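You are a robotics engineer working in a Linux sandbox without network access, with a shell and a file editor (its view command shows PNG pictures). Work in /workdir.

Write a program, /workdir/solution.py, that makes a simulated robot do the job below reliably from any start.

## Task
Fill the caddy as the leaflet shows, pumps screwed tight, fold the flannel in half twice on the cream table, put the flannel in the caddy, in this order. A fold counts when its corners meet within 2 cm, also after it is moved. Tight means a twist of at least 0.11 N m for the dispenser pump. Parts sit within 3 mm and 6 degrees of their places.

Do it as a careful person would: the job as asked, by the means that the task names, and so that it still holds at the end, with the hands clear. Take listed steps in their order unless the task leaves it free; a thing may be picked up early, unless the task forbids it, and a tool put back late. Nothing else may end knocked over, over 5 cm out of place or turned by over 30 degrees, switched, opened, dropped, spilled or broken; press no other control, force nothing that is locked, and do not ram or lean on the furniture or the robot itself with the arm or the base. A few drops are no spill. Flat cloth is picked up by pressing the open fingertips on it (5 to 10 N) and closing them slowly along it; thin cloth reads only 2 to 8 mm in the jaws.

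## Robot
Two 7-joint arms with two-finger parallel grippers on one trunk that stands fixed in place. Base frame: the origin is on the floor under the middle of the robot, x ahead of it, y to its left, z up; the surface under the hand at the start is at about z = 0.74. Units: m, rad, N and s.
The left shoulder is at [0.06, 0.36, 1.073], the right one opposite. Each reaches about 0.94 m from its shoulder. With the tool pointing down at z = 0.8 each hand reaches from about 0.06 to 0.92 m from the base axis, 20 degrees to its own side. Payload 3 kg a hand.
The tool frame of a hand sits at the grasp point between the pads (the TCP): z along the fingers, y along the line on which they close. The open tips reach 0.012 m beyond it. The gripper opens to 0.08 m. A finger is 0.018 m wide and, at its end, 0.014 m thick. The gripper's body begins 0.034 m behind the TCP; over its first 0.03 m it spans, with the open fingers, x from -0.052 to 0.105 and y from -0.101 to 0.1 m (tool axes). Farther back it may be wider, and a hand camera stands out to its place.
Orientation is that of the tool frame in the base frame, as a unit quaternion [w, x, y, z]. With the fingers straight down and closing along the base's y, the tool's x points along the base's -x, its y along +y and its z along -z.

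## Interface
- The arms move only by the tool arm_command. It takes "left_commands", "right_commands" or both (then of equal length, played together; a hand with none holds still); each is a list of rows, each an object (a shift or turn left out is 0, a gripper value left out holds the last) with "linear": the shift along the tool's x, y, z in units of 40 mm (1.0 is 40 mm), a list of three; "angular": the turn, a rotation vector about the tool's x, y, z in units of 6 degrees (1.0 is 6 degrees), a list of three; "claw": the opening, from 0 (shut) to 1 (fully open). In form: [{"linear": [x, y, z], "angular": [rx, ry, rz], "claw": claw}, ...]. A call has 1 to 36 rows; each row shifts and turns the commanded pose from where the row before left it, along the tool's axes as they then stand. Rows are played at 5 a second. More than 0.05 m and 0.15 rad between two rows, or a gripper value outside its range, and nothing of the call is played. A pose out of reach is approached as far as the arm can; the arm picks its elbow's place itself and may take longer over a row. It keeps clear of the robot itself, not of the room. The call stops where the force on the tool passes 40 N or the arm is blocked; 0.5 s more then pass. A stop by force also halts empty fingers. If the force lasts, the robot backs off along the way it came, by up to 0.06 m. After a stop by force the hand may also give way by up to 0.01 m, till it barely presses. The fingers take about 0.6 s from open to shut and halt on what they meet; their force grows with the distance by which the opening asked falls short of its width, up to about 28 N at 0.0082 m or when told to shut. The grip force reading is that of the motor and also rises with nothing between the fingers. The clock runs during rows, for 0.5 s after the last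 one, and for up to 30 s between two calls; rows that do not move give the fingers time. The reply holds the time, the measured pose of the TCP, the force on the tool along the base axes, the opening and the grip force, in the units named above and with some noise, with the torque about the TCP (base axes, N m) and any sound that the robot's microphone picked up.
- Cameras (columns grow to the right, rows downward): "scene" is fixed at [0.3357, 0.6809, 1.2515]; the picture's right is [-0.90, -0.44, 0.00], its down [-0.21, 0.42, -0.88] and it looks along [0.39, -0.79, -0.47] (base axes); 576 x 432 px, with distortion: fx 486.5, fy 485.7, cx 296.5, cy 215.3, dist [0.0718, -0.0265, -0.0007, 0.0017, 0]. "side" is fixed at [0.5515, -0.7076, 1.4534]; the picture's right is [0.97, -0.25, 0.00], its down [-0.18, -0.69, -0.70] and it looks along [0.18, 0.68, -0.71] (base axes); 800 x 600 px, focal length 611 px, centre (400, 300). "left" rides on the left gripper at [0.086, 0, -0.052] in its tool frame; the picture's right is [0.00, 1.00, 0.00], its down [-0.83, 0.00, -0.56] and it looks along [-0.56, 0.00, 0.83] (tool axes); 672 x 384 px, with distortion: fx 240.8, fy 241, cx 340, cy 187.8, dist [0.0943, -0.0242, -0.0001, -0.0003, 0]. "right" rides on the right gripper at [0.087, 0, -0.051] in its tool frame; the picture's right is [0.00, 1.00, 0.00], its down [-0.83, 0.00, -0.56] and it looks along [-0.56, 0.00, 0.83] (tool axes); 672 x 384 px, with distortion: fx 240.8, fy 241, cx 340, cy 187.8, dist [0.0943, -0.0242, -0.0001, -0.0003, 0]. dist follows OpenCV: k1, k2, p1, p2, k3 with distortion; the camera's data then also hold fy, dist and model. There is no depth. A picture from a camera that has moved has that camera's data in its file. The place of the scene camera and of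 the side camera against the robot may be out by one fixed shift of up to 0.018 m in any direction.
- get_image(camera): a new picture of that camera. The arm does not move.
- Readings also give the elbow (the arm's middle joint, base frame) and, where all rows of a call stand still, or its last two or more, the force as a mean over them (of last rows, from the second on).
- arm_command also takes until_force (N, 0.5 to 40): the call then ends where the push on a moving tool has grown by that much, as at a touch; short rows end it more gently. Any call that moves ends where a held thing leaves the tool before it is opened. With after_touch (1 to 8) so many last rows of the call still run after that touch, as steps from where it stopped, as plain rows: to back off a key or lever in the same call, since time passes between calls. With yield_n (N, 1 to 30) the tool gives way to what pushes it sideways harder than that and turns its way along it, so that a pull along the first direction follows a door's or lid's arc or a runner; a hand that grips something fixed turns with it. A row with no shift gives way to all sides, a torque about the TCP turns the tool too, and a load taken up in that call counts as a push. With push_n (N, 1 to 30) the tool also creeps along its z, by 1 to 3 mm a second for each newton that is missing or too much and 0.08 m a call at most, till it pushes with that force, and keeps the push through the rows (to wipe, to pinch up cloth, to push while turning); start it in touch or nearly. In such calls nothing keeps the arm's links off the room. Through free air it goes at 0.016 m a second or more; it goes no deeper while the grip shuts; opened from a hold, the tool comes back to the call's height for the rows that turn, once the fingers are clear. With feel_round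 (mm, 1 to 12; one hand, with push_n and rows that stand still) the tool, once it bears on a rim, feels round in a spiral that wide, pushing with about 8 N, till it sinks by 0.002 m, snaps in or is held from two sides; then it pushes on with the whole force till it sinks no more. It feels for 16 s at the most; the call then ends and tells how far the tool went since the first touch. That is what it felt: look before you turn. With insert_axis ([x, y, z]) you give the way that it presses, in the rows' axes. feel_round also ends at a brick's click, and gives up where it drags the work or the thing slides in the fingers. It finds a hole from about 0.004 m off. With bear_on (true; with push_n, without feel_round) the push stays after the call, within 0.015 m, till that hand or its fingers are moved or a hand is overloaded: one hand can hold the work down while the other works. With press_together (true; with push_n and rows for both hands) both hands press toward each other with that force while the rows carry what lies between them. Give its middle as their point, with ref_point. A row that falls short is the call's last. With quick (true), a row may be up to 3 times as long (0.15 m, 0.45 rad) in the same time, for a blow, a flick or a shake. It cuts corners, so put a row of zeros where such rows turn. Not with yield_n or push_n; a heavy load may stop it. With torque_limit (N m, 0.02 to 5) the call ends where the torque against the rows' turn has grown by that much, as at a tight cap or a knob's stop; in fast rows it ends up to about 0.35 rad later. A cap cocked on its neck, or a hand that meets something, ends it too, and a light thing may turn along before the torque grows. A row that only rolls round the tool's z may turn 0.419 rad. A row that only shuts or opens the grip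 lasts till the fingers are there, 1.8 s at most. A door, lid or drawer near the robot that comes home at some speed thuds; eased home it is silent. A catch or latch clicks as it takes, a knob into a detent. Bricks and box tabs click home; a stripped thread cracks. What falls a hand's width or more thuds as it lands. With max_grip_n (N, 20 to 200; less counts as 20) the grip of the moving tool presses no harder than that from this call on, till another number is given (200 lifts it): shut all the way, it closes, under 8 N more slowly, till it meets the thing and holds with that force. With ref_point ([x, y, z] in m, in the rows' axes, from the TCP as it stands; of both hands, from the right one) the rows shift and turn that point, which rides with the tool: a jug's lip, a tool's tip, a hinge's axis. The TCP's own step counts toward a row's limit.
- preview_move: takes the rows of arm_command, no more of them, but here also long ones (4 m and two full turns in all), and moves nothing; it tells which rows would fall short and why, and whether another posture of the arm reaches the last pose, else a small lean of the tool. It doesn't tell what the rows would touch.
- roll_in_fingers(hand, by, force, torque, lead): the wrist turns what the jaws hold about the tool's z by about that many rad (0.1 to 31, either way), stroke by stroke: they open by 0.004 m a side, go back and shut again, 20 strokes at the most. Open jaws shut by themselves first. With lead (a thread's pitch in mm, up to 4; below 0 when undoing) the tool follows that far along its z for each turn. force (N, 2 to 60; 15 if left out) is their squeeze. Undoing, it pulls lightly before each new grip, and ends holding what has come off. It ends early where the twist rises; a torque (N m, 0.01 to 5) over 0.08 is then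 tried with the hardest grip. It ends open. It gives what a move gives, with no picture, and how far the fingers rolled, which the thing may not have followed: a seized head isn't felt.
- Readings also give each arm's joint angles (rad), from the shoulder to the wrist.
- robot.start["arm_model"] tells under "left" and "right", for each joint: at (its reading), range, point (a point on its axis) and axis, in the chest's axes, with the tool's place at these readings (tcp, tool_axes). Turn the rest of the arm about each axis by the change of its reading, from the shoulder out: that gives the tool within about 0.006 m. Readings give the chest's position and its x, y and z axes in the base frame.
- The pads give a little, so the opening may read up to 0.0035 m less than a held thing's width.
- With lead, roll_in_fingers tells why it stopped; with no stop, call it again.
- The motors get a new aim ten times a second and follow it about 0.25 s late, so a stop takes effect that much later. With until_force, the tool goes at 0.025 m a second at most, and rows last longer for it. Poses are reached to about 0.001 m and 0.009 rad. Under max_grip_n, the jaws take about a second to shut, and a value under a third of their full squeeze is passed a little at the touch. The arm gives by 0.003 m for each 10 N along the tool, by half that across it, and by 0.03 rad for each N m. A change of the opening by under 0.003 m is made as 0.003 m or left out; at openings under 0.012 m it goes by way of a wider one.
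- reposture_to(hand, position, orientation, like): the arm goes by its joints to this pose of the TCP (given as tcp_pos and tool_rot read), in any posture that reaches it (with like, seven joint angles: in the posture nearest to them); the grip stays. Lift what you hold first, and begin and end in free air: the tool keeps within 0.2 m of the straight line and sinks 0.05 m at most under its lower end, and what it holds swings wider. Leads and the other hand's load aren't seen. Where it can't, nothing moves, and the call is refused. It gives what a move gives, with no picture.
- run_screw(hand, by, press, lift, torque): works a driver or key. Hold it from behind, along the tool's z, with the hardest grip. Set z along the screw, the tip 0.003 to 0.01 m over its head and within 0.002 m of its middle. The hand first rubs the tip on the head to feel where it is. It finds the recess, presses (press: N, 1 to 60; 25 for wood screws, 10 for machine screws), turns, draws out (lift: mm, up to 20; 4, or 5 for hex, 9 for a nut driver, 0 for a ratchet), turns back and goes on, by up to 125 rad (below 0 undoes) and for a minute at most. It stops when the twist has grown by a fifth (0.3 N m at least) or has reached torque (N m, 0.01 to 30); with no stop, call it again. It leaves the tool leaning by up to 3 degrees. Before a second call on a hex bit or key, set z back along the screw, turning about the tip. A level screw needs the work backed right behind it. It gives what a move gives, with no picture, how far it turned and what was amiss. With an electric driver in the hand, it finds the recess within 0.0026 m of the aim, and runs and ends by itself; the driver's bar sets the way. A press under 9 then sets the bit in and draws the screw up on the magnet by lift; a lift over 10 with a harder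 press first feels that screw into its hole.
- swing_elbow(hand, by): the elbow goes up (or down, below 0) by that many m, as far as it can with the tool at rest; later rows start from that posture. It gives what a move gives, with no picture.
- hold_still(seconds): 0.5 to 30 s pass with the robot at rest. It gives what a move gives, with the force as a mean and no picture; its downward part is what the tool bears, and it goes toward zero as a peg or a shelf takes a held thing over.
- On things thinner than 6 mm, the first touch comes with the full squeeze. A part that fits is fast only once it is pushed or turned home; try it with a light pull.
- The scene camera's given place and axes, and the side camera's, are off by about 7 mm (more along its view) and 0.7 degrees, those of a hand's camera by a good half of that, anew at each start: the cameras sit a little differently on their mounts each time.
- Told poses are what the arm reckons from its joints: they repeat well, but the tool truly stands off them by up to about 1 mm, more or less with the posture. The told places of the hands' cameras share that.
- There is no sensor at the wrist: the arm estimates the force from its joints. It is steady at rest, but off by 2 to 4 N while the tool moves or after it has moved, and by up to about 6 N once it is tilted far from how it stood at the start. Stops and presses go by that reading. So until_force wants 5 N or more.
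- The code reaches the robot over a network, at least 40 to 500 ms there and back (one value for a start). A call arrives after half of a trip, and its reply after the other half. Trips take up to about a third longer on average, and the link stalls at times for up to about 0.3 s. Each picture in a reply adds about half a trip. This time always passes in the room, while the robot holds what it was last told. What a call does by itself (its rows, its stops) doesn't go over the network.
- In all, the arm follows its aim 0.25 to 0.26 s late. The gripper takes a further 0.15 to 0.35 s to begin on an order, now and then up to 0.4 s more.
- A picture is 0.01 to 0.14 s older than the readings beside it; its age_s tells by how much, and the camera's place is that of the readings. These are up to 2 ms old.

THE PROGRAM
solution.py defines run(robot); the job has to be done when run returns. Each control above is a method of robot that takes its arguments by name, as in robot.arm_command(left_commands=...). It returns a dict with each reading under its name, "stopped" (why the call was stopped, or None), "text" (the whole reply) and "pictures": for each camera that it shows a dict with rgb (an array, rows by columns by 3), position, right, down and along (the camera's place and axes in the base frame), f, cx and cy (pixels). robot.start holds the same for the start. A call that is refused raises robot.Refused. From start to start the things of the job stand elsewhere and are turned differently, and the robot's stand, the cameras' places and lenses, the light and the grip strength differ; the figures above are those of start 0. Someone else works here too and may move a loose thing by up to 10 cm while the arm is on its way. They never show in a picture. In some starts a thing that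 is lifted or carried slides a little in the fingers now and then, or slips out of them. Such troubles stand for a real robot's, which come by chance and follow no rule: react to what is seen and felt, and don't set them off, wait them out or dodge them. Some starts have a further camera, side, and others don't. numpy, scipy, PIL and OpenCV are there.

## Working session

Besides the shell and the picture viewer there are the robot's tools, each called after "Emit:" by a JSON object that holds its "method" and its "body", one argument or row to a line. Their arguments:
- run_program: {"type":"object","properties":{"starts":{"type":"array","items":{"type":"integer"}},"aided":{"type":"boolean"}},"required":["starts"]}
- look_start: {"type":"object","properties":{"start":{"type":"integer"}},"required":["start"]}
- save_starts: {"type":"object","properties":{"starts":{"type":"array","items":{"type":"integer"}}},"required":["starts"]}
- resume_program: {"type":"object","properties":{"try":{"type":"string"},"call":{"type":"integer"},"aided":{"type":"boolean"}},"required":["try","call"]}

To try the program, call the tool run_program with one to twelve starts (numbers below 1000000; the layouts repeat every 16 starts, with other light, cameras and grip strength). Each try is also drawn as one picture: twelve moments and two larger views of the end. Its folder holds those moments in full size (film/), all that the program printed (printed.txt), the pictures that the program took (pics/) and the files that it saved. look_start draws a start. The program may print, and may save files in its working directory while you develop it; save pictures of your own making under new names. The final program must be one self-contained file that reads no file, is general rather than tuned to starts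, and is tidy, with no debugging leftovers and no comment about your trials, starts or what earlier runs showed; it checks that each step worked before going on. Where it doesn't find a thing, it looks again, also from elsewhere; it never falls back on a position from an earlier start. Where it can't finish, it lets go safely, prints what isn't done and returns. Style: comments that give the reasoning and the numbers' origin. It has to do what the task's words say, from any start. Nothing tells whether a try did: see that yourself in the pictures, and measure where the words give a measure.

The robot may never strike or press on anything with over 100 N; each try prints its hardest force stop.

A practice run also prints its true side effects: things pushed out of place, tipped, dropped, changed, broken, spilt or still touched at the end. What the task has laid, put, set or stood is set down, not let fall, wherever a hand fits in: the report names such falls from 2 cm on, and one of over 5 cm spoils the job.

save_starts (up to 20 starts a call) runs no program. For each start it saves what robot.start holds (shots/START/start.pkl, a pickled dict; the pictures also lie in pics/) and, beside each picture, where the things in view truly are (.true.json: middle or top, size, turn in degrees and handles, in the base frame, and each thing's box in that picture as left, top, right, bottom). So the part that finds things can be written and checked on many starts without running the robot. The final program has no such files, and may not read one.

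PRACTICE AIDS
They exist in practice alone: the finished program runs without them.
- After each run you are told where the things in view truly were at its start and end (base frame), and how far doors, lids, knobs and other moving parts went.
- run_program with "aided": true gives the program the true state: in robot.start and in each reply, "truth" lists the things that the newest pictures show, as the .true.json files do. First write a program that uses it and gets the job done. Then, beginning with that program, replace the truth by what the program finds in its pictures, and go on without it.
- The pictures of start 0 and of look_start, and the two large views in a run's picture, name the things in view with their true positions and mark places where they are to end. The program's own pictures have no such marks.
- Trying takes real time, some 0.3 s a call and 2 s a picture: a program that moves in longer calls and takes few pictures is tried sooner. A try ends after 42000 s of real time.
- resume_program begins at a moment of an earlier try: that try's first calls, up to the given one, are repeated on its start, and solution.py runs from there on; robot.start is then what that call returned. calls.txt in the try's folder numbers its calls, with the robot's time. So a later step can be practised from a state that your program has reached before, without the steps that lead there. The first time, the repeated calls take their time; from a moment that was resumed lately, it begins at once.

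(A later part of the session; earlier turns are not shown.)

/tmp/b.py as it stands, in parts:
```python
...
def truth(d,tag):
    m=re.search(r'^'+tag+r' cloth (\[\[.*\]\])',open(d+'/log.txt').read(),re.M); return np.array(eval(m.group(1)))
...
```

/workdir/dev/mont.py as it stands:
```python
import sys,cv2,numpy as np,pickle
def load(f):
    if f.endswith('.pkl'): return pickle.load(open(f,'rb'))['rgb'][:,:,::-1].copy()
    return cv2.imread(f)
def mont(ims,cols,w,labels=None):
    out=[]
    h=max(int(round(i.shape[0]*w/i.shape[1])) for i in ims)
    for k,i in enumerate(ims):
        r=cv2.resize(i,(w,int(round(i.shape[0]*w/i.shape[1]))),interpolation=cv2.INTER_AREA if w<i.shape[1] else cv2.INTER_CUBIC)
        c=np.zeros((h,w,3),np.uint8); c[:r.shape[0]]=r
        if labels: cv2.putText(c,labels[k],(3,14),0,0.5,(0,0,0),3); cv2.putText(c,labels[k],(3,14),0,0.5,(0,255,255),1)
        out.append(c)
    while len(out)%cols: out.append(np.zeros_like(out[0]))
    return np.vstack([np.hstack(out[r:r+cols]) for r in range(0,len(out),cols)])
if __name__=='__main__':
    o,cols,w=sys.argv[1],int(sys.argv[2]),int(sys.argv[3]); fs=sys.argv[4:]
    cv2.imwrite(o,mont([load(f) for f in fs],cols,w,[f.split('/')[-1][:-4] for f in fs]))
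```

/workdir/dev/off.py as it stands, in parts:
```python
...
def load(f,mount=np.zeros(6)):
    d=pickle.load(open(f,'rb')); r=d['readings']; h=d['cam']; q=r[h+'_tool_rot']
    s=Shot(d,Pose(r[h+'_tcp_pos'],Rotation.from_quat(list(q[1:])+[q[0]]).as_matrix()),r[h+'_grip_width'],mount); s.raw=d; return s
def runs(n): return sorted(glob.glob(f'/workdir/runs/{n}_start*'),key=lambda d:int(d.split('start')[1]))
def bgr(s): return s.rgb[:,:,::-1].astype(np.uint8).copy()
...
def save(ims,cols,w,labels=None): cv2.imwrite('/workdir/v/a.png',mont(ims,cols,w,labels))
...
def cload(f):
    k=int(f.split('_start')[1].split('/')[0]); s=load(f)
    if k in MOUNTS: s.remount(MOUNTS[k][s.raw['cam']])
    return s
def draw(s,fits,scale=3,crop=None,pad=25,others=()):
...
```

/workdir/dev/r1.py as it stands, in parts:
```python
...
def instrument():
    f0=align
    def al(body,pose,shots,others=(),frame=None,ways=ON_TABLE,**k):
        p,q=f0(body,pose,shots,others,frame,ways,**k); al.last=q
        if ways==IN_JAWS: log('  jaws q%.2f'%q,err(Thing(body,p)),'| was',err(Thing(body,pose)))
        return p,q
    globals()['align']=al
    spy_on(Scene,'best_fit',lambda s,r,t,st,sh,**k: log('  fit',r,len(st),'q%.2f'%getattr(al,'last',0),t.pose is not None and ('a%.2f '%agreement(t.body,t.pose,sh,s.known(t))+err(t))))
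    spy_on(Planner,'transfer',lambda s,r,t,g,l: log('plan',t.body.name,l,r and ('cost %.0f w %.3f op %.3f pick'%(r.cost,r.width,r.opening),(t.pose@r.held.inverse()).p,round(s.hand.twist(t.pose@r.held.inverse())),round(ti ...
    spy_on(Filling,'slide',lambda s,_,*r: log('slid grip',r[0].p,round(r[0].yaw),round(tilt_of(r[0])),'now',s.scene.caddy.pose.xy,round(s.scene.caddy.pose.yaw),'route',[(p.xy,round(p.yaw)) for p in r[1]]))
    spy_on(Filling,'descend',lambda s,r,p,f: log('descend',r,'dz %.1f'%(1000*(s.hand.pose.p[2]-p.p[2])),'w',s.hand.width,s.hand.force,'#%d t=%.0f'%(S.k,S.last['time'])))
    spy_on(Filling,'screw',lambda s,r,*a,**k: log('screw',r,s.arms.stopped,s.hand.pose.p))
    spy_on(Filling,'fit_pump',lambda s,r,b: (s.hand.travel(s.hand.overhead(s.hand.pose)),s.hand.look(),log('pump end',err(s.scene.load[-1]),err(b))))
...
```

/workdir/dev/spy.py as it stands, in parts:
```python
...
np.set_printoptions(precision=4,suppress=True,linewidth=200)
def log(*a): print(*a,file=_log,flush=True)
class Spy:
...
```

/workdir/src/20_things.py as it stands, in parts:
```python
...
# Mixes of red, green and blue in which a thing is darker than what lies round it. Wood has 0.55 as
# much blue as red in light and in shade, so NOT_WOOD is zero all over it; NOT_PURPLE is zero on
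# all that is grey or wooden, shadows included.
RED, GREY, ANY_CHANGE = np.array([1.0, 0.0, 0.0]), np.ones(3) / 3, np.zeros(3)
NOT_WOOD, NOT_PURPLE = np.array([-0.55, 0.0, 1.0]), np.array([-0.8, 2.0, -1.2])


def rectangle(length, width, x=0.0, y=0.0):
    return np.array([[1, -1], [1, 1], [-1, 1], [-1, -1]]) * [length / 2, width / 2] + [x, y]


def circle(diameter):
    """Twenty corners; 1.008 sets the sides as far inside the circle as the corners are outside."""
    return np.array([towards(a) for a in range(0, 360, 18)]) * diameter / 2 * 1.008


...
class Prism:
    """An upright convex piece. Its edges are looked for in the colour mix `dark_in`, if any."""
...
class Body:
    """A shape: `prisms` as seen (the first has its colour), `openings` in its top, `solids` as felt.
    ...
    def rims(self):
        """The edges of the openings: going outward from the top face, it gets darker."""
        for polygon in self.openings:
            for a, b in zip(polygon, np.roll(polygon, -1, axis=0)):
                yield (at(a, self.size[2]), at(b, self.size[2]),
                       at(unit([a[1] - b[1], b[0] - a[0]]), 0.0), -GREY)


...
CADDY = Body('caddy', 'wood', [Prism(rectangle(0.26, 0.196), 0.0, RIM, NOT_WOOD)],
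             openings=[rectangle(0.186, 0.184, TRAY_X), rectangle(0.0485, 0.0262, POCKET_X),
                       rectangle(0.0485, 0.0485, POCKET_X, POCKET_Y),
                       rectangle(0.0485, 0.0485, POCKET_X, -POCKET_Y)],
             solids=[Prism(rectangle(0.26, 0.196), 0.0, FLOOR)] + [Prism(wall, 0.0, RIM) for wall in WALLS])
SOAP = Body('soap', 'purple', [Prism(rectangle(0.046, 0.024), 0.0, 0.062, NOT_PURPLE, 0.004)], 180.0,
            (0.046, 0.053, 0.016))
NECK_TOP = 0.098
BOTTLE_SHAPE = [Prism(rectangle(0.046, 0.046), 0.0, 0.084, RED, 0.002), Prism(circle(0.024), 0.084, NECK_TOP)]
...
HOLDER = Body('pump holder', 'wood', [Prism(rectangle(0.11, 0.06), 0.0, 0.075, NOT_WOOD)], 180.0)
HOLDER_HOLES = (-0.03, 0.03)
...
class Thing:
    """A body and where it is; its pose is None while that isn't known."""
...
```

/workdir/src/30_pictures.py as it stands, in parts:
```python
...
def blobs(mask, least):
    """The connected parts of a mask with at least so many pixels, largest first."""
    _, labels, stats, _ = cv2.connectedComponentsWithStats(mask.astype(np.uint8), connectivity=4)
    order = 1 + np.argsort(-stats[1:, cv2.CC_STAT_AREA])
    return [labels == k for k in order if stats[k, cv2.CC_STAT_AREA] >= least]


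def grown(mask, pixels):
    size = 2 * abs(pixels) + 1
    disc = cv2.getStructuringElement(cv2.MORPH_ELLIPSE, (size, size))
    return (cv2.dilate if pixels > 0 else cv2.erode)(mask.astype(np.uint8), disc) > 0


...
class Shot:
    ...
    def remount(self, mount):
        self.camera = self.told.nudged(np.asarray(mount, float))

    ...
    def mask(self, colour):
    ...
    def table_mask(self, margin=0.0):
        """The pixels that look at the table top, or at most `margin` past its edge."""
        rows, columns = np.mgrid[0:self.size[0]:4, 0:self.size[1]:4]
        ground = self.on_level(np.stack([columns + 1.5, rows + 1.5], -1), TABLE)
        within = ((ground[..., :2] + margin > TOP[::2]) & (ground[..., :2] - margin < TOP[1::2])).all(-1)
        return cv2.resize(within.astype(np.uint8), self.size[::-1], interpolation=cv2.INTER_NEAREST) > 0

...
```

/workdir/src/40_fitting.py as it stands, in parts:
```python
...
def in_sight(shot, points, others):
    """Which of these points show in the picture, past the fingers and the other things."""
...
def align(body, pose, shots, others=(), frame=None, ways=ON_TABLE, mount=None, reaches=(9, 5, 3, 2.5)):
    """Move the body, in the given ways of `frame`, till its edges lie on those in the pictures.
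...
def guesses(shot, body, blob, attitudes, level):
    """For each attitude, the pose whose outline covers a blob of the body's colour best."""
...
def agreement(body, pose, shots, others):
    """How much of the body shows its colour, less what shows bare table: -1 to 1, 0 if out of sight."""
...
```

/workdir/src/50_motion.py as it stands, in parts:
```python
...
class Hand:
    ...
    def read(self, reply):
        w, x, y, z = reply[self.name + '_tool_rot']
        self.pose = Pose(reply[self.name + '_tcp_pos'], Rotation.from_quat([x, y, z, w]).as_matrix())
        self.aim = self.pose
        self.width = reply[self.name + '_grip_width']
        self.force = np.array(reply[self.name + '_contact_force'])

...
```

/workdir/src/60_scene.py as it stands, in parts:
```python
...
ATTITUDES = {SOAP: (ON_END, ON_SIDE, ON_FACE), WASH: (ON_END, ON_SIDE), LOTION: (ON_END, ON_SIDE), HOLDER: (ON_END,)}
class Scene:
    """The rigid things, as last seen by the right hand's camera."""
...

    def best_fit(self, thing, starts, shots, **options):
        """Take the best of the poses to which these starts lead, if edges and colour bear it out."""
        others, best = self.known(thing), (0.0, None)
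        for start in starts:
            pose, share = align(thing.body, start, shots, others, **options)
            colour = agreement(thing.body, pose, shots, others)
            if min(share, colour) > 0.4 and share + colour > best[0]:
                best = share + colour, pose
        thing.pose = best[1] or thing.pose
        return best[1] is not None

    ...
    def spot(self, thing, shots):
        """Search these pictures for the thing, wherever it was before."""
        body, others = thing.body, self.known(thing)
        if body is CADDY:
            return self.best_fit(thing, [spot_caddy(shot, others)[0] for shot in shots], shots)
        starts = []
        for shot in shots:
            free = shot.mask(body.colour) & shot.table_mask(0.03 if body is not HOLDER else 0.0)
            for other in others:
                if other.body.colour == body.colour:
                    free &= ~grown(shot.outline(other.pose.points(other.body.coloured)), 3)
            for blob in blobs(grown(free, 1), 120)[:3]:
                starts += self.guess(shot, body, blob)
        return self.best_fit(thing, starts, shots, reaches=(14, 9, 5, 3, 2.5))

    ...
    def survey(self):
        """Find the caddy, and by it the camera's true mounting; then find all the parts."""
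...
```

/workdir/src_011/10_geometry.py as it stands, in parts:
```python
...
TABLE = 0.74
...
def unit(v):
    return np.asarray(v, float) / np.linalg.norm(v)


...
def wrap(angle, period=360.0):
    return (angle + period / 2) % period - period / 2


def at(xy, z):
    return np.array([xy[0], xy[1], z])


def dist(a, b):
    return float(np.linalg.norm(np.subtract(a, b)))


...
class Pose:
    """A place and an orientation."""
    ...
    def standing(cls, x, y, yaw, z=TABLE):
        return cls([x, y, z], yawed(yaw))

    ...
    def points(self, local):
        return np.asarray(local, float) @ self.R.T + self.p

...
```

```bash
cd /workdir && sed -i 's/^def log(\*a): print(\*a,file=_log,flush=True)/def log(*a,**k): print(*a,file=_log,flush=True,**k)/' dev/spy.py && cut -c1-170 runs/012_start3/log.txt runs/012_start12/log.txt | grep -v shot; cat > /tmp/v.py <<'E'
from off import *
fs=sorted(glob.glob('runs/012_start3/shot_*.pkl'))
save([bgr(load(f)) for f in fs],3,560,[f[-7:-4] for f in fs])
E
./py /tmp/v.py
```

```text
  fit True 2 q0.57 a1.00 caddy e=-2.3,1.3,0.0 y0.8 tilt 0/0.0
  fit True 1 q0.53 a1.00 caddy e=-0.2,1.3,0.0 y0.6 tilt 0/0.0
  fit True 6 q0.37 a1.00 soap e=-1.1,0.5,0.0 y0.3 tilt 0/0.0
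  fit True 4 q0.49 a0.85 hand wash e=1.0,0.3,0.0 y-0.7 tilt 0/0.0
  fit True 4 q0.41 a0.81 hand lotion e=4.0,-6.6,-26.0 y-2.6 tilt 0/90.0
  fit True 3 q0.22 a0.90 pump holder e=-0.3,0.3,0.5 y0.6 tilt 0/0.0
  fit True 5 q0.29 a0.97 pump e=0.3,0.2,0.5 y1.2 tilt 0/0.0
  fit True 3 q0.29 a0.88 pump e=-0.7,0.8,0.5 y0.2 tilt 0/0.0
Traceback (most recent call last):
  File "solution.py", line 1452, in run
    sc=Scene(R); sc.survey(); log('survey',*[err(t) for t in sc.things],R.mount,S.last['time'],sep='\n  ')
                              ~~~^^^^^^^^^^^^^^^^^^^^^^^^^^^^^^^^^^^^^^^^^^^^^^^^^^^^^^^^^^^^^^^^^^^^^^^^^
TypeError: log() got an unexpected keyword argument 'sep'

  fit True 2 q0.74 a1.00 caddy e=2.2,-5.7,0.0 y0.5 tilt 0/0.0
  fit True 1 q0.71 a1.00 caddy e=4.3,-1.7,0.0 y0.5 tilt 0/0.0
  fit True 6 q0.36 a1.00 soap e=0.1,-0.2,0.0 y-0.6 tilt 0/0.0
  fit True 4 q0.41 a0.95 hand wash e=-0.2,-0.7,-0.0 y-0.5 tilt 0/0.0
  fit True 4 q0.31 a0.97 hand lotion e=0.1,-1.2,0.0 y1.4 tilt 0/0.0
  fit True 4 q0.47 a0.88 pump holder e=0.7,-0.3,0.5 y0.7 tilt 0/0.0
  fit True 5 q0.81 a0.92 pump e=0.7,-0.5,0.5 y4.7 tilt 0/0.0
  fit True 4 q0.13 a0.90 pump e=0.6,-0.7,0.5 y6.2 tilt 0/0.0
Traceback (most recent call last):
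  File "solution.py", line 1452, in run
    sc=Scene(R); sc.survey(); log('survey',*[err(t) for t in sc.things],R.mount,S.last['time'],sep='\n  ')
                              ~~~^^^^^^^^^^^^^^^^^^^^^^^^^^^^^^^^^^^^^^^^^^^^^^^^^^^^^^^^^^^^^^^^^^^^^^^^^
TypeError: log() got an unexpected keyword argument 'sep'
```

View /workdir/v/a.png

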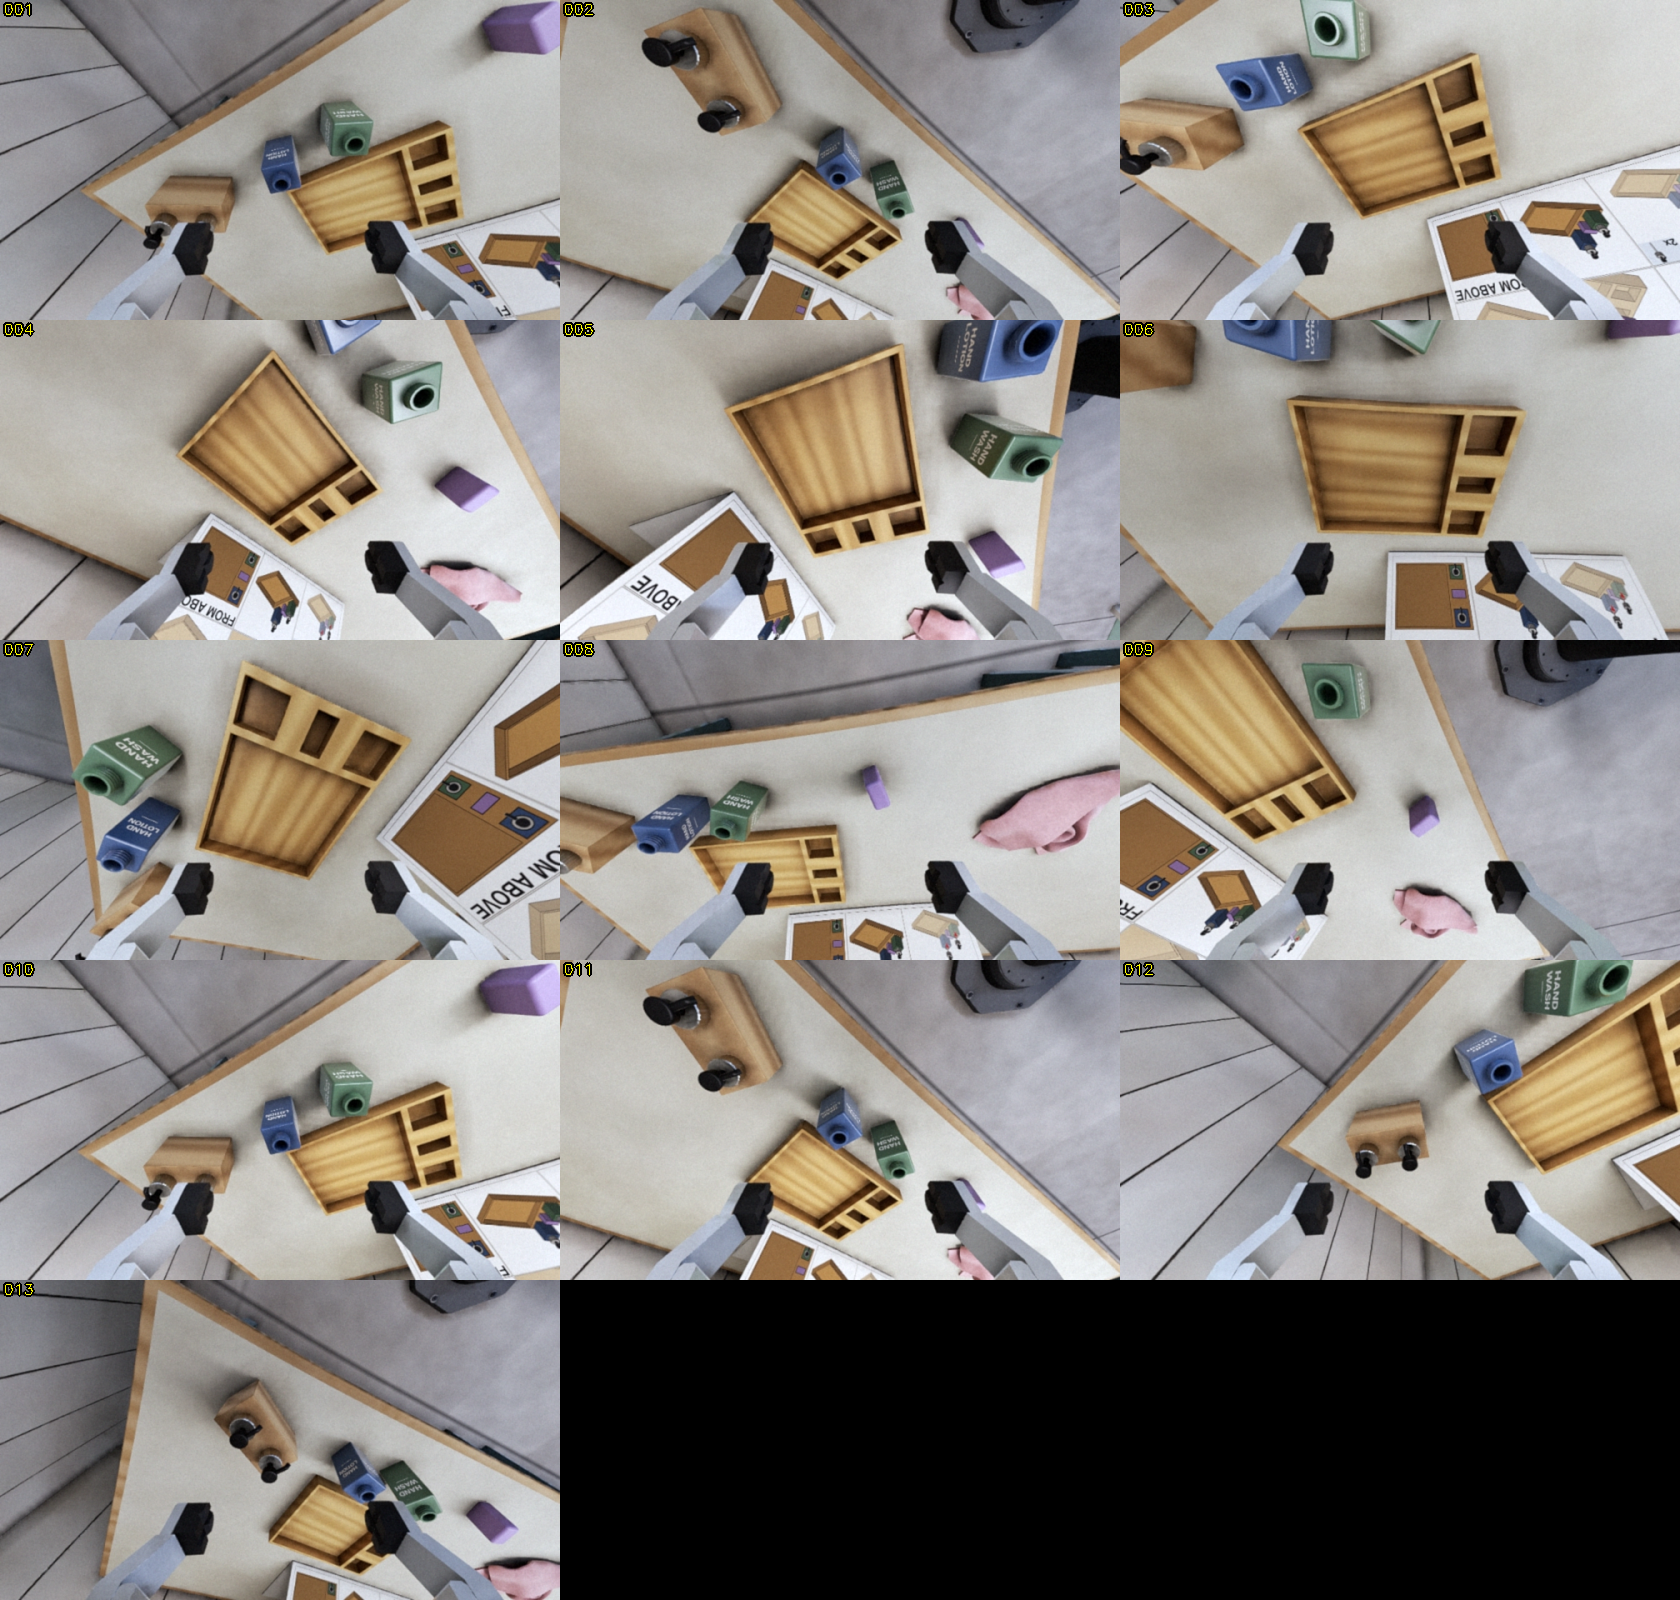

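```bash
cd /workdir && cat > /tmp/v.py <<'E'
from off import *
R='runs/012_start3/'
S=[load(R+'shot_%03d.pkl'%k) for k in range(1,14)]
c=Thing(CADDY,Pose.standing(0.831,-0.213,-93)); m=np.zeros(6)
c.pose,q=align(CADDY,c.pose,S[4:7],mount=m,reaches=(12,8,5,3,2.5,2.5)); print(m*1000,q,c.pose.p)
for s in S: s.remount(m)
w=Thing(WASH,Pose.standing(0.656,-0.208,-117)); others=[c,w]
shots=S[9:11]; ims=[]
for shot in shots:
    for blob in blobs(grown(shot.mask('blue')&shot.table_mask(0.03),1),120)[:3]:
        for g in guesses(shot,LOTION,blob,ATTITUDES[LOTION],TABLE):
            p,q=align(LOTION,g,shots,others,reaches=(14,9,5,3,2.5)); print(g.p*1000,g.yaw,p.p*1000,p.yaw,p.R[2,2].round(1),q,agreement(LOTION,p,shots,others))
            ims+=[draw(s,[(LOTION,p)],5,True,others=others) for s in shots]
p,q=align(LOTION,Pose.standing(0.664,-0.309,-105),shots,others); print(p.p,q,agreement(LOTION,p,shots,others)); ims+=[draw(s,[(LOTION,p)],5,True,others=others) for s in shots]
save(ims,5,300)
E
./py /tmp/v.py
```

```text
[-3.71 -1.74 -5.5  -2.09  3.57  1.74] 0.9920364050056882 [ 0.83 -0.21  0.74]
[ 663.79 -309.34  740.  ] 70.0 [ 670.54 -313.97  740.  ] 74.49540469120349 1.0 0.4 0.8984375
[ 719.25 -332.97  763.  ] 160.0 [ 714.97 -330.45  763.  ] 162.13988927332156 0.0 0.5522388059701493 0.8125
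[ 664.82 -307.73  740.  ] 70.0 [ 670.55 -314.01  740.  ] 74.45294063499935 1.0 0.4153846153846154 0.8984375
[ 657.02 -332.49  763.  ] 59.99999999999999 [ 659.73 -339.41  763.  ] 59.83985761788115 0.0 0.39705882352941174 0.734375
[ 0.66 -0.31  0.74] 0.6417910447761194 0.921875
```

View /workdir/v/a.png

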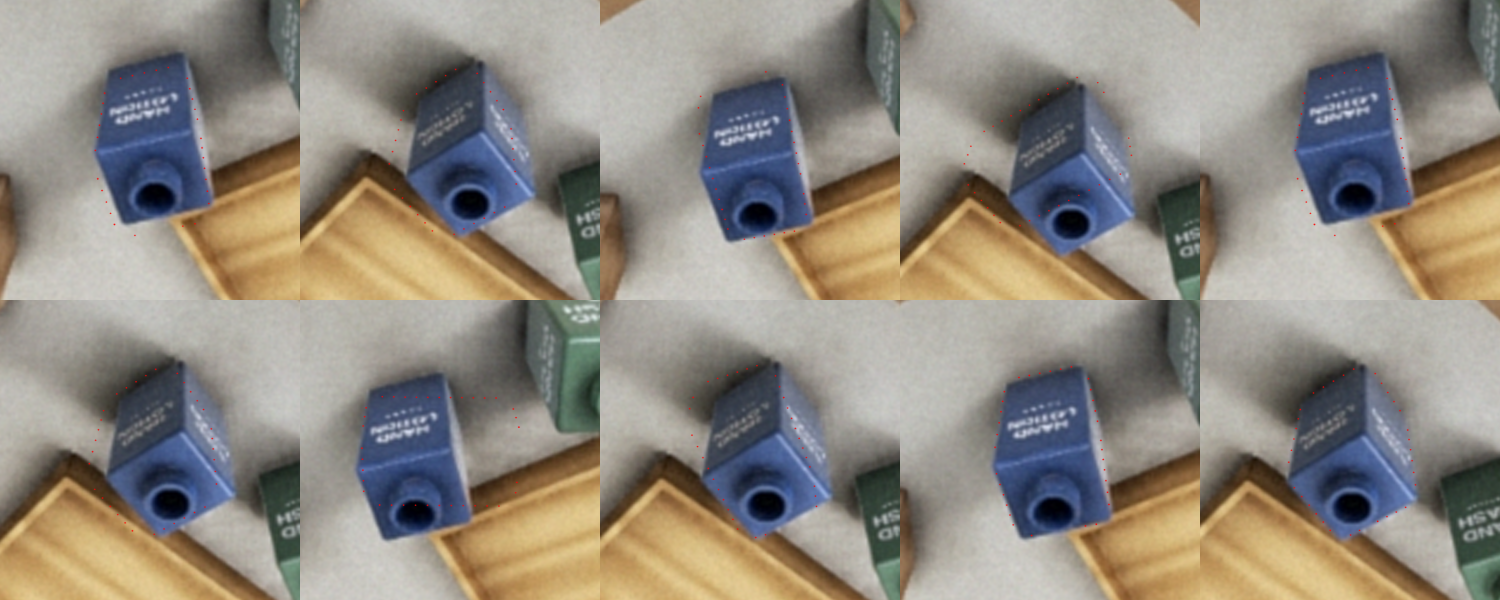

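```bash
cd /workdir && ls runs/007_start3 | head -30; python3 - <<'E'
import pickle
t=pickle.load(open('/workdir/runs/007_start3/truth.pkl','rb')); print(type(t), str(t)[:600])
print(pickle.load(open('/workdir/dev/mounts.pkl','rb')).keys())
E
```

```text
calls.txt
film
film.png
log.txt
pics
printed.txt
shot_brought.pkl
shot_end_r.pkl
shot_fold1.pkl
shot_fold1r.pkl
shot_fold2.pkl
shot_fold2r.pkl
shot_h_h.pkl
shot_h_s.pkl
shot_half_l.pkl
shot_heap.pkl
shot_near_l.pkl
shot_p_l.pkl
shot_q_l.pkl
shot_r_l.pkl
shot_s0.pkl
shot_s1.pkl
shot_s2.pkl
shot_s3.pkl
shot_s4.pkl
shot_s5.pkl
shot_sl0.pkl
shot_sl1.pkl
shot_sl2.pkl
shot_spread.pkl
<class 'list'> [{'name': 'caddy', 'centre': [0.831, -0.213, 0.755], 'size': [0.26, 0.196, 0.03], 'yaw': -93.0, 'tilt': 0, 'foot_top_z': [0.74, 0.77]}, {'name': 'hand wash bottle', 'centre': [0.656, -0.208, 0.789], 'size': [0.046, 0.046, 0.098], 'yaw': -117.0, 'tilt': 0, 'foot_top_z': [0.74, 0.838]}, {'name': 'hand lotion bottle', 'centre': [0.664, -0.309, 0.789], 'size': [0.046, 0.046, 0.098], 'yaw': -105.0, 'tilt': 0, 'foot_top_z': [0.74, 0.838]}, {'name': 'soap bar', 'centre': [0.654, -0.003, 0.771], 'size': [0.046, 0.024, 0.062], 'yaw': 16.0, 'tilt': 0, 'foot_top_z': [0.74, 0.802]}, {'name': 'dispenser pu
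dict_keys([0, 1, 3, 4, 5, 6, 8, 9, 11, 13, 14, 15])
```

```bash
cd /workdir && python3 - <<'E'
def sub(f,a,b):
    s=open(f).read(); assert a in s,(f,a); open(f,'w').write(s.replace(a,b))
sub('src/20_things.py',"""        for polygon in self.openings:
            for a, b in zip(polygon, np.roll(polygon, -1, axis=0)):
                yield (at(a, self.size[2]), at(b, self.size[2]),
                       at(unit([a[1] - b[1], b[0] - a[0]]), 0.0), -GREY)""","""        top = self.corners[:, 2].max()
        for polygon in self.openings:
            for a, b in zip(polygon, np.roll(polygon, -1, axis=0)):
                yield at(a, top), at(b, top), at(unit([a[1] - b[1], b[0] - a[0]]), 0.0), -GREY""")
E
grep -n "owners == owner" src/40_fitting.py
cat > /tmp/v.py <<'E'
from off import *
import sys
rs=np.random.RandomState(0)
D=[]
for r in runs('007'):
    T={t['name']:t for t in pickle.load(open(r+'/truth.pkl','rb')) if 'centre' in t}
    W={b.name:Thing(b,Pose.standing(*T[n]['centre'][:2],T[n]['yaw'])) for b,n in((CADDY,'caddy'),(SOAP,'soap bar'),(WASH,'hand wash bottle'),(LOTION,'hand lotion bottle'),(HOLDER,'pump holder')) if n in T}
    D.append((W,[cload(r+'/shot_%s.pkl'%k) for k in('s0','s1','s2','s3','s4','s5','h_h','h_s') if os.path.exists(r+'/shot_%s.pkl'%k)]))
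def test(name,mix,hole,reaches=(7,4,2.5),rounding=0.002):
    b=Body(name,'blue',[Prism(rectangle(0.046,0.046),0,0.084,np.array(mix,float),rounding),Prism(circle(0.024),0.084,NECK_TOP)],90,openings=[circle(hole)] if hole else ())
    E=[];Q=[];rs=np.random.RandomState(0)
    for W,S in D:
        t=W[name]; oth=[w for w in W.values() if w is not t]
        for s in S:
            pts=t.pose.points(b.corners)
            if in_sight(s,pts,oth).mean()<0.85 or dist(s.camera.p,t.middle)>0.36: continue
            p,q=align(b,Pose.standing(*(t.pose.xy+rs.uniform(-.003,.003,2)),t.pose.yaw+rs.uniform(-4,4)),[s],oth,reaches=reaches)
            E.append((dist(p.p,t.pose.p)*1000,abs(wrap(p.yaw-t.pose.yaw)))); Q.append(q)
    E=np.array(E); print(name,mix,hole,reaches,rounding,len(E),'mm',np.percentile(E[:,0],[50,90,100]),'deg',np.percentile(E[:,1],[50,90,100]),'q',np.percentile(Q,[0,10,50]),flush=True)
n=sys.argv[1]
for mix in {'hand lotion':[(1,0,0),(1,0,-0.5),(1,0,-0.9)],'hand wash':[(1,0,0),(1,-0.5,0),(2,-1.8,0)]}[n]:
    for hole in (0,0.017): test(n,mix,hole)
for hole in (0.015,0.016,0.018): test(n,(1,0,0),hole)
test(n,(1,0,0),0.017,(4,2.5)); test(n,(1,0,0),0.017,rounding=0.001)
E
(./py /tmp/v.py 'hand lotion' > /tmp/a.txt 2>&1 & ./py /tmp/v.py 'hand wash' > /tmp/b.txt 2>&1; wait; cat /tmp/a.txt /tmp/b.txt)
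```

```text
39:        keep &= (owners == owner) | ~prism.hides(behind, eye, 0.0005)
hand lotion (1, 0, 0) 0 (7, 4, 2.5) 0.002 52 mm [1.2  3.24 5.92] deg [ 0.89  8.24 11.86] q [0.5  0.59 0.74]
hand lotion (1, 0, 0) 0.017 (7, 4, 2.5) 0.002 52 mm [1.2  3.24 5.92] deg [ 0.89  8.24 11.86] q [0.5  0.59 0.74]
hand lotion (1, 0, -0.5) 0 (7, 4, 2.5) 0.002 52 mm [1.12 2.05 3.18] deg [0.63 2.6  8.12] q [0.56 0.67 0.79]
hand lotion (1, 0, -0.5) 0.017 (7, 4, 2.5) 0.002 52 mm [1.12 2.05 3.18] deg [0.63 2.6  8.12] q [0.56 0.67 0.79]
hand lotion (1, 0, -0.9) 0 (7, 4, 2.5) 0.002 52 mm [1.16 2.04 3.07] deg [0.55 1.58 2.53] q [0.56 0.78 0.93]
hand lotion (1, 0, -0.9) 0.017 (7, 4, 2.5) 0.002 52 mm [1.16 2.04 3.07] deg [0.55 1.58 2.53] q [0.56 0.78 0.93]
hand lotion (1, 0, 0) 0.015 (7, 4, 2.5) 0.002 52 mm [1.2  3.24 5.92] deg [ 0.89  8.24 11.86] q [0.5  0.59 0.74]
hand lotion (1, 0, 0) 0.016 (7, 4, 2.5) 0.002 52 mm [1.2  3.24 5.92] deg [ 0.89  8.24 11.86] q [0.5  0.59 0.74]
hand lotion (1, 0, 0) 0.018 (7, 4, 2.5) 0.002 52 mm [1.2  3.24 5.92] deg [ 0.89  8.24 11.86] q [0.5  0.59 0.74]
hand lotion (1, 0, 0) 0.017 (4, 2.5) 0.002 52 mm [1.22 2.65 3.54] deg [0.7  5.41 9.75] q [0.53 0.57 0.75]
hand lotion (1, 0, 0) 0.017 (7, 4, 2.5) 0.001 52 mm [1.44 3.4  6.01] deg [ 0.97  9.77 13.29] q [0.45 0.54 0.69]
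hand wash (1, 0, 0) 0 (7, 4, 2.5) 0.002 43 mm [1.13 3.66 8.08] deg [ 0.8   2.98 18.79] q [0.4  0.49 0.75]
hand wash (1, 0, 0) 0.017 (7, 4, 2.5) 0.002 43 mm [1.13 3.66 8.08] deg [ 0.8   2.98 18.79] q [0.4  0.49 0.75]
hand wash (1, -0.5, 0) 0 (7, 4, 2.5) 0.002 43 mm [1.03 3.11 5.48] deg [ 0.54  2.57 15.2 ] q [0.43 0.5  0.8 ]
hand wash (1, -0.5, 0) 0.017 (7, 4, 2.5) 0.002 43 mm [1.03 3.11 5.48] deg [ 0.54  2.57 15.2 ] q [0.43 0.5  0.8 ]
hand wash (2, -1.8, 0) 0 (7, 4, 2.5) 0.002 43 mm [1.05 2.45 4.34] deg [0.88 2.7  3.57] q [0.51 0.62 0.85]
hand wash (2, -1.8, 0) 0.017 (7, 4, 2.5) 0.002 43 mm [1.05 2.45 4.34] deg [0.88 2.7  3.57] q [0.51 0.62 0.85]
hand wash (1, 0, 0) 0.015 (7, 4, 2.5) 0.002 43 mm [1.13 3.66 8.08] deg [ 0.8   2.98 18.79] q [0.4  0.49 0.75]
hand wash (1, 0, 0) 0.016 (7, 4, 2.5) 0.002 43 mm [1.13 3.66 8.08] deg [ 0.8   2.98 18.79] q [0.4  0.49 0.75]
hand wash (1, 0, 0) 0.018 (7, 4, 2.5) 0.002 43 mm [1.13 3.66 8.08] deg [ 0.8   2.98 18.79] q [0.4  0.49 0.75]
hand wash (1, 0, 0) 0.017 (4, 2.5) 0.002 43 mm [1.11 2.42 4.26] deg [ 0.71  2.53 14.46] q [0.37 0.49 0.76]
hand wash (1, 0, 0) 0.017 (7, 4, 2.5) 0.001 43 mm [1.3  3.35 5.81] deg [ 1.36  6.08 20.65] q [0.41 0.51 0.72]
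```

```bash
cd /workdir && sed -i 's/keep &= (owners == owner) | ~prism.hides(behind, eye, 0.0005)/keep \&= np.isin(owners, (owner, len(body.prisms))) | ~prism.hides(behind, eye, 0.0005)/' src/40_fitting.py && python3 - <<'E'
s=open('/tmp/v.py').read(); i=s.index("for mix in {")
s=s[:i]+"""
M={'hand lotion':[(1,0,-0.9),(1,0,-1)],'hand wash':[(2,-1.8,0),(2,-2,0),(2,-1.6,-0.4),(2,-2.4,0.4)]}[n]
for mix in M:
    for hole in (0,0.017): test(n,mix,hole)
for hole in (0.015,0.016,0.018): test(n,M[0],hole)
test(n,M[0],0.017,(4,2.5)); test(n,M[0],0.017,rounding=0.001); test(n,M[0],0.017,rounding=0.003)
"""
open('/tmp/v.py','w').write(s)
E
(./py /tmp/v.py 'hand lotion' > /tmp/a.txt 2>&1 & ./py /tmp/v.py 'hand wash' > /tmp/b.txt 2>&1; wait; cat /tmp/a.txt /tmp/b.txt)
```

```text
hand lotion (1, 0, -0.9) 0 (7, 4, 2.5) 0.002 52 mm [1.16 2.04 3.07] deg [0.55 1.58 2.53] q [0.56 0.78 0.93]
hand lotion (1, 0, -0.9) 0.017 (7, 4, 2.5) 0.002 52 mm [1.07 1.89 2.95] deg [0.58 1.84 2.65] q [0.72 0.83 0.93]
hand lotion (1, 0, -1) 0 (7, 4, 2.5) 0.002 52 mm [1.15 2.12 3.05] deg [0.66 1.68 3.93] q [0.53 0.8  0.94]
hand lotion (1, 0, -1) 0.017 (7, 4, 2.5) 0.002 52 mm [1.11 1.95 2.76] deg [0.64 1.83 4.51] q [0.7  0.83 0.94]
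hand lotion (1, 0, -0.9) 0.015 (7, 4, 2.5) 0.002 52 mm [1.12 2.11 3.11] deg [0.54 1.58 2.93] q [0.5  0.64 0.79]
hand lotion (1, 0, -0.9) 0.016 (7, 4, 2.5) 0.002 52 mm [1.04 2.1  3.07] deg [0.58 1.65 2.77] q [0.67 0.75 0.89]
hand lotion (1, 0, -0.9) 0.018 (7, 4, 2.5) 0.002 52 mm [1.08 2.08 2.93] deg [0.56 1.69 2.54] q [0.74 0.82 0.92]
hand lotion (1, 0, -0.9) 0.017 (4, 2.5) 0.002 52 mm [1.07 1.88 2.96] deg [0.61 1.81 2.63] q [0.76 0.83 0.93]
hand lotion (1, 0, -0.9) 0.017 (7, 4, 2.5) 0.001 52 mm [1.09 2.06 3.17] deg [0.88 2.82 6.79] q [0.63 0.75 0.88]
hand lotion (1, 0, -0.9) 0.017 (7, 4, 2.5) 0.003 52 mm [1.16 1.97 2.69] deg [0.49 1.72 2.58] q [0.73 0.83 0.92]
hand wash (2, -1.8, 0) 0 (7, 4, 2.5) 0.002 43 mm [1.05 2.45 4.34] deg [0.88 2.7  3.57] q [0.51 0.62 0.85]
hand wash (2, -1.8, 0) 0.017 (7, 4, 2.5) 0.002 43 mm [1.01 1.99 3.21] deg [0.95 2.61 2.84] q [0.67 0.72 0.89]
hand wash (2, -2, 0) 0 (7, 4, 2.5) 0.002 43 mm [1.04 2.46 3.88] deg [0.76 2.63 8.24] q [0.51 0.63 0.87]
hand wash (2, -2, 0) 0.017 (7, 4, 2.5) 0.002 43 mm [1.05 1.89 3.24] deg [0.85 2.72 7.88] q [0.66 0.74 0.88]
hand wash (2, -1.6, -0.4) 0 (7, 4, 2.5) 0.002 43 mm [1.2  2.32 4.09] deg [0.95 3.1  9.11] q [0.47 0.6  0.84]
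hand wash (2, -1.6, -0.4) 0.017 (7, 4, 2.5) 0.002 43 mm [1.1  1.96 3.21] deg [1.22 3.89 8.51] q [0.6  0.71 0.85]
hand wash (2, -2.4, 0.4) 0 (7, 4, 2.5) 0.002 43 mm [1.19 2.49 3.86] deg [0.5  2.42 6.29] q [0.6  0.7  0.89]
hand wash (2, -2.4, 0.4) 0.017 (7, 4, 2.5) 0.002 43 mm [1.03 1.87 3.3 ] deg [0.63 2.63 6.25] q [0.72 0.79 0.91]
hand wash (2, -1.8, 0) 0.015 (7, 4, 2.5) 0.002 43 mm [1.17 2.47 4.24] deg [0.81 2.72 5.65] q [0.43 0.6  0.77]
hand wash (2, -1.8, 0) 0.016 (7, 4, 2.5) 0.002 43 mm [1.07 2.18 3.67] deg [0.84 2.74 3.62] q [0.54 0.68 0.87]
hand wash (2, -1.8, 0) 0.018 (7, 4, 2.5) 0.002 43 mm [1.1  2.05 3.25] deg [0.86 2.57 2.88] q [0.62 0.71 0.89]
hand wash (2, -1.8, 0) 0.017 (4, 2.5) 0.002 43 mm [1.03 2.05 3.19] deg [0.77 2.27 2.67] q [0.67 0.73 0.89]
hand wash (2, -1.8, 0) 0.017 (7, 4, 2.5) 0.001 43 mm [1.07 2.   3.31] deg [1.4  4.07 5.04] q [0.61 0.67 0.86]
hand wash (2, -1.8, 0) 0.017 (7, 4, 2.5) 0.003 43 mm [0.99 1.94 3.21] deg [0.7  2.24 3.68] q [0.68 0.72 0.89]
```

```bash
cd /workdir && python3 - <<'E'
def sub(f,a,b):
    s=open(f).read(); assert a in s,(f,a); open(f,'w').write(s.replace(a,b))
f='src/20_things.py'
sub(f,"""# much blue as red in light and in shade, so NOT_WOOD is zero all over it; NOT_PURPLE is zero on
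# all that is grey or wooden, shadows included.
RED, GREY, ANY_CHANGE = np.array([1.0, 0.0, 0.0]), np.ones(3) / 3, np.zeros(3)
NOT_WOOD, NOT_PURPLE = np.array([-0.55, 0.0, 1.0]), np.array([-0.8, 2.0, -1.2])
""","""# much blue as red in light and in shade, so NOT_WOOD is zero all over it. The other three are about
# zero on all that is grey, so that shadows, gloss and lettering make no edges.
GREY, ANY_CHANGE, NOT_WOOD = np.ones(3) / 3, np.zeros(3), np.array([-0.55, 0.0, 1.0])
NOT_PURPLE, NOT_BLUE, NOT_GREEN = np.array([[-0.8, 2.0, -1.2], [1.0, 0.0, -0.9], [2.0, -2.2, 0.3]])
""")
sub(f,"""BOTTLE_SHAPE = [Prism(rectangle(0.046, 0.046), 0.0, 0.084, RED, 0.002), Prism(circle(0.024), 0.084, NECK_TOP)]
LOTION = Body('hand lotion', 'blue', BOTTLE_SHAPE, 90.0, (0.072, 0.078))
WASH = Body('hand wash', 'green', BOTTLE_SHAPE, 90.0, (0.072, 0.078))
""","""LOTION, WASH = (
    Body(name, colour, [Prism(rectangle(0.046, 0.046), 0.0, 0.084, mix, 0.003), Prism(circle(0.024), 0.084, NECK_TOP)],
         90.0, (0.072, 0.078), [circle(0.017)])
    for name, colour, mix in (('hand lotion', 'blue', NOT_BLUE), ('hand wash', 'green', NOT_GREEN)))
""")
f='src/60_scene.py'
sub(f,"return self.best_fit(thing, starts, shots, reaches=(14, 9, 5, 3, 2.5))","return self.best_fit(thing, starts, shots)")
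sub(f,"def best_fit(self, thing, starts, shots, **options):","def best_fit(self, thing, starts, shots):")
sub(f,"shots, others, **options)","shots, others)")
sub(f,"if min(share, colour) > 0.4 and","if share > 0.5 and colour > 0.4 and")
f='dev/r1.py'
sub(f,"al.last=q","al.last=q; al.all.append(round(q,2))")
sub(f,"    globals()['align']=al","    al.all=[]; globals()['align']=al")
sub(f,"len(st),'q%.2f'%getattr(al,'last',0),","[al.all.pop() for _ in st],")
E
cat > /tmp/v.py <<'E'
from off import *
import off
f0=align
def al(b,p0,*a,**k):
    p,q=f0(b,p0,*a,**k); print('    ',b.name,p.p*1000,round(p.yaw),p.R[2,2].round(1),'q%.2f'%q,'a%.2f'%agreement(b,p,a[0],a[1] if len(a)>1 else ())); return p,q
off.align=al
for R in runs('012'):
    S=[load(f) for f in sorted(glob.glob(R+'/shot_*.pkl'))]
    class H:
        mount=np.zeros(6); k=0
        def travel(s,*a): pass
        def look(s): s.k+=1; S[s.k-1].remount(s.mount); return S[s.k-1]
    sc=Scene(H()); sc.view=lambda *a: sc.hand.look(); t=time.time(); sc.survey(); print(time.time()-t)
E
./py /tmp/v.py
```

```text
     caddy [ 829.8 -212.3  740. ] -92 1.0 q0.67 a1.00
     caddy [ 830.21 -213.42  740.  ] 87 1.0 q0.44 a1.00
     caddy [ 826.59 -211.12  740.  ] -92 1.0 q0.68 a1.00
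     caddy [ 826.68 -211.67  740.  ] 87 1.0 q0.46 a1.00
     caddy [ 828.7  -211.73  740.  ] -92 1.0 q0.57 a1.00
     caddy [ 828.7  -211.73  740.  ] -92 1.0 q0.57 a1.00
     caddy [ 830.78 -211.65  740.  ] -92 1.0 q0.53 a1.00
     caddy [ 830.4  -212.48  740.  ] -92 1.0 q0.99 a1.00
     soap [652.93  -2.51 740.  ] 16 1.0 q1.00 a1.00
     soap [631.44  -9.   763.  ] 16 0.0 q0.68 a0.93
     soap [635.87   6.11 752.  ] 96 0.0 q0.33 a0.57
     soap [652.93  -2.51 740.  ] 16 1.0 q1.00 a1.00
     soap [631.45  -9.   763.  ] 16 0.0 q0.68 a0.93
     soap [650.99 -18.05 752.  ] 171 0.0 q0.37 a0.52
     hand wash [ 657.03 -207.96  740.  ] 62 1.0 q0.97 a0.85
     hand wash [ 704.65 -256.84  763.  ] 138 0.0 q0.23 a0.76
     hand wash [ 657.03 -207.96  740.  ] 62 1.0 q0.97 a0.85
     hand wash [ 715.19 -239.6   763.  ] 153 0.0 q0.40 a0.71
     hand lotion [ 663.7  -308.69  740.  ] 75 1.0 q0.92 a0.92
     hand lotion [ 724.42 -337.54  763.  ] 158 0.0 q0.34 a0.69
     hand lotion [ 663.7  -308.69  740.  ] 75 1.0 q0.92 a0.92
     hand lotion [ 653.64 -326.31  763.  ] 49 0.0 q0.29 a0.65
     pump holder [ 663.68 -478.77  740.  ] 59 1.0 q0.78 a0.90
     pump holder [ 663.68 -478.78  740.  ] 59 1.0 q0.79 a0.90
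     pump holder [ 961.39 -205.84  740.  ] 13 1.0 q0.22 a-0.16
     pump [ 648.33 -504.35  815.  ] -121 1.0 q0.85 a0.97
     pump [ 679.28 -452.92  815.  ] -122 1.0 q0.78 a0.90
     pump [ 648.33 -504.35  815.  ] -121 1.0 q0.85 a0.97
     pump [ 823.26 -501.05  815.  ] 136 1.0 q0.10 a-0.70
     pump [ 679.29 -452.92  815.  ] -122 1.0 q0.80 a0.90
     pump [ 679.28 -452.92  815.  ] -122 1.0 q0.78 a0.90
     pump [ 823.26 -501.05  815.  ] 136 1.0 q0.10 a-0.70
     pump [ 679.29 -452.92  815.  ] -122 1.0 q0.80 a0.90
     pump [ 631.65 -374.66  815.  ] -74 1.0 q0.27 a-0.33
3.1537039279937744
     caddy [ 842.01 -219.68  740.  ] -118 1.0 q0.99 a1.00
     caddy [ 841.64 -220.22  740.  ] 62 1.0 q0.60 a1.00
     caddy [ 846.4  -216.35  740.  ] -118 1.0 q0.98 a1.00
     caddy [ 846.85 -215.99  740.  ] 63 1.0 q0.59 a1.00
     caddy [ 843.22 -219.67  740.  ] -118 1.0 q0.74 a1.00
     caddy [ 843.21 -219.67  740.  ] -118 1.0 q0.74 a1.00
     caddy [ 845.3  -215.75  740.  ] -117 1.0 q0.71 a1.00
     caddy [ 841.56 -214.81  740.  ] -117 1.0 q0.98 a1.00
     soap [641.15 -35.23 740.  ] 0 1.0 q1.00 a1.00
     soap [618.63 -35.54 763.  ] 0 0.0 q0.64 a0.92
     soap [620.28 -22.9  752.  ] 86 0.0 q0.28 a0.70
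     soap [641.14 -35.22 740.  ] 0 1.0 q1.00 a1.00
     soap [618.63 -35.49 763.  ] 0 0.0 q0.64 a0.92
     soap [619.13 -24.26 752.  ] 92 0.0 q0.38 a0.68
     hand wash [ 636.44 -197.66  740.  ] 17 1.0 q0.81 a0.94
     hand wash [ 669.93 -256.74  763.  ] 111 0.0 q0.31 a0.83
     hand wash [ 636.44 -197.66  740.  ] 17 1.0 q0.81 a0.94
     hand wash [ 664.34 -242.71  763.  ] 111 0.0 q0.20 a0.91
     hand lotion [ 634.39 -278.45  740.  ] 20 1.0 q0.94 a0.97
     hand lotion [ 687.74 -318.08  763.  ] 137 0.0 q0.26 a0.57
     hand lotion [ 634.38 -278.45  740.  ] 20 1.0 q0.94 a0.97
     hand lotion [ 615.18 -286.81  763.  ] 27 0.0 q0.29 a0.83
     pump holder [1070.92 -279.66  740.  ] 113 1.0 q0.45 a0.87
     pump holder [ 707.71 -494.28  740.  ] 116 1.0 q0.89 a0.88
     pump holder [ 707.71 -494.28  740.  ] 116 1.0 q0.89 a0.88
     pump holder [1079.02 -275.63  740.  ] 153 1.0 q0.40 a0.90
     pump [ 843.19 -425.28  815.  ] 33 1.0 q0.08 a-0.66
     pump [ 694.82 -467.06  815.  ] -60 1.0 q0.81 a0.92
     pump [ 720.77 -521.23  815.  ] -59 1.0 q0.78 a0.90
     pump [ 710.42 -272.99  815.  ] 126 1.0 q0.29 a0.43
     pump [ 609.24 -345.55  815.  ] -67 1.0 q0.22 a-0.40
     pump [ 720.66 -521.25  815.  ] -58 1.0 q0.78 a0.89
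     pump [ 843.19 -425.28  815.  ] 33 1.0 q0.08 a-0.66
     pump [ 720.72 -521.22  815.  ] -59 1.0 q0.78 a0.90
     pump [ 710.42 -272.99  815.  ] 126 1.0 q0.29 a0.43
     pump [ 609.24 -345.55  815.  ] -67 1.0 q0.22 a-0.40
     pump [ 720.66 -521.25  815.  ] -58 1.0 q0.78 a0.89
3.55757474899292
```

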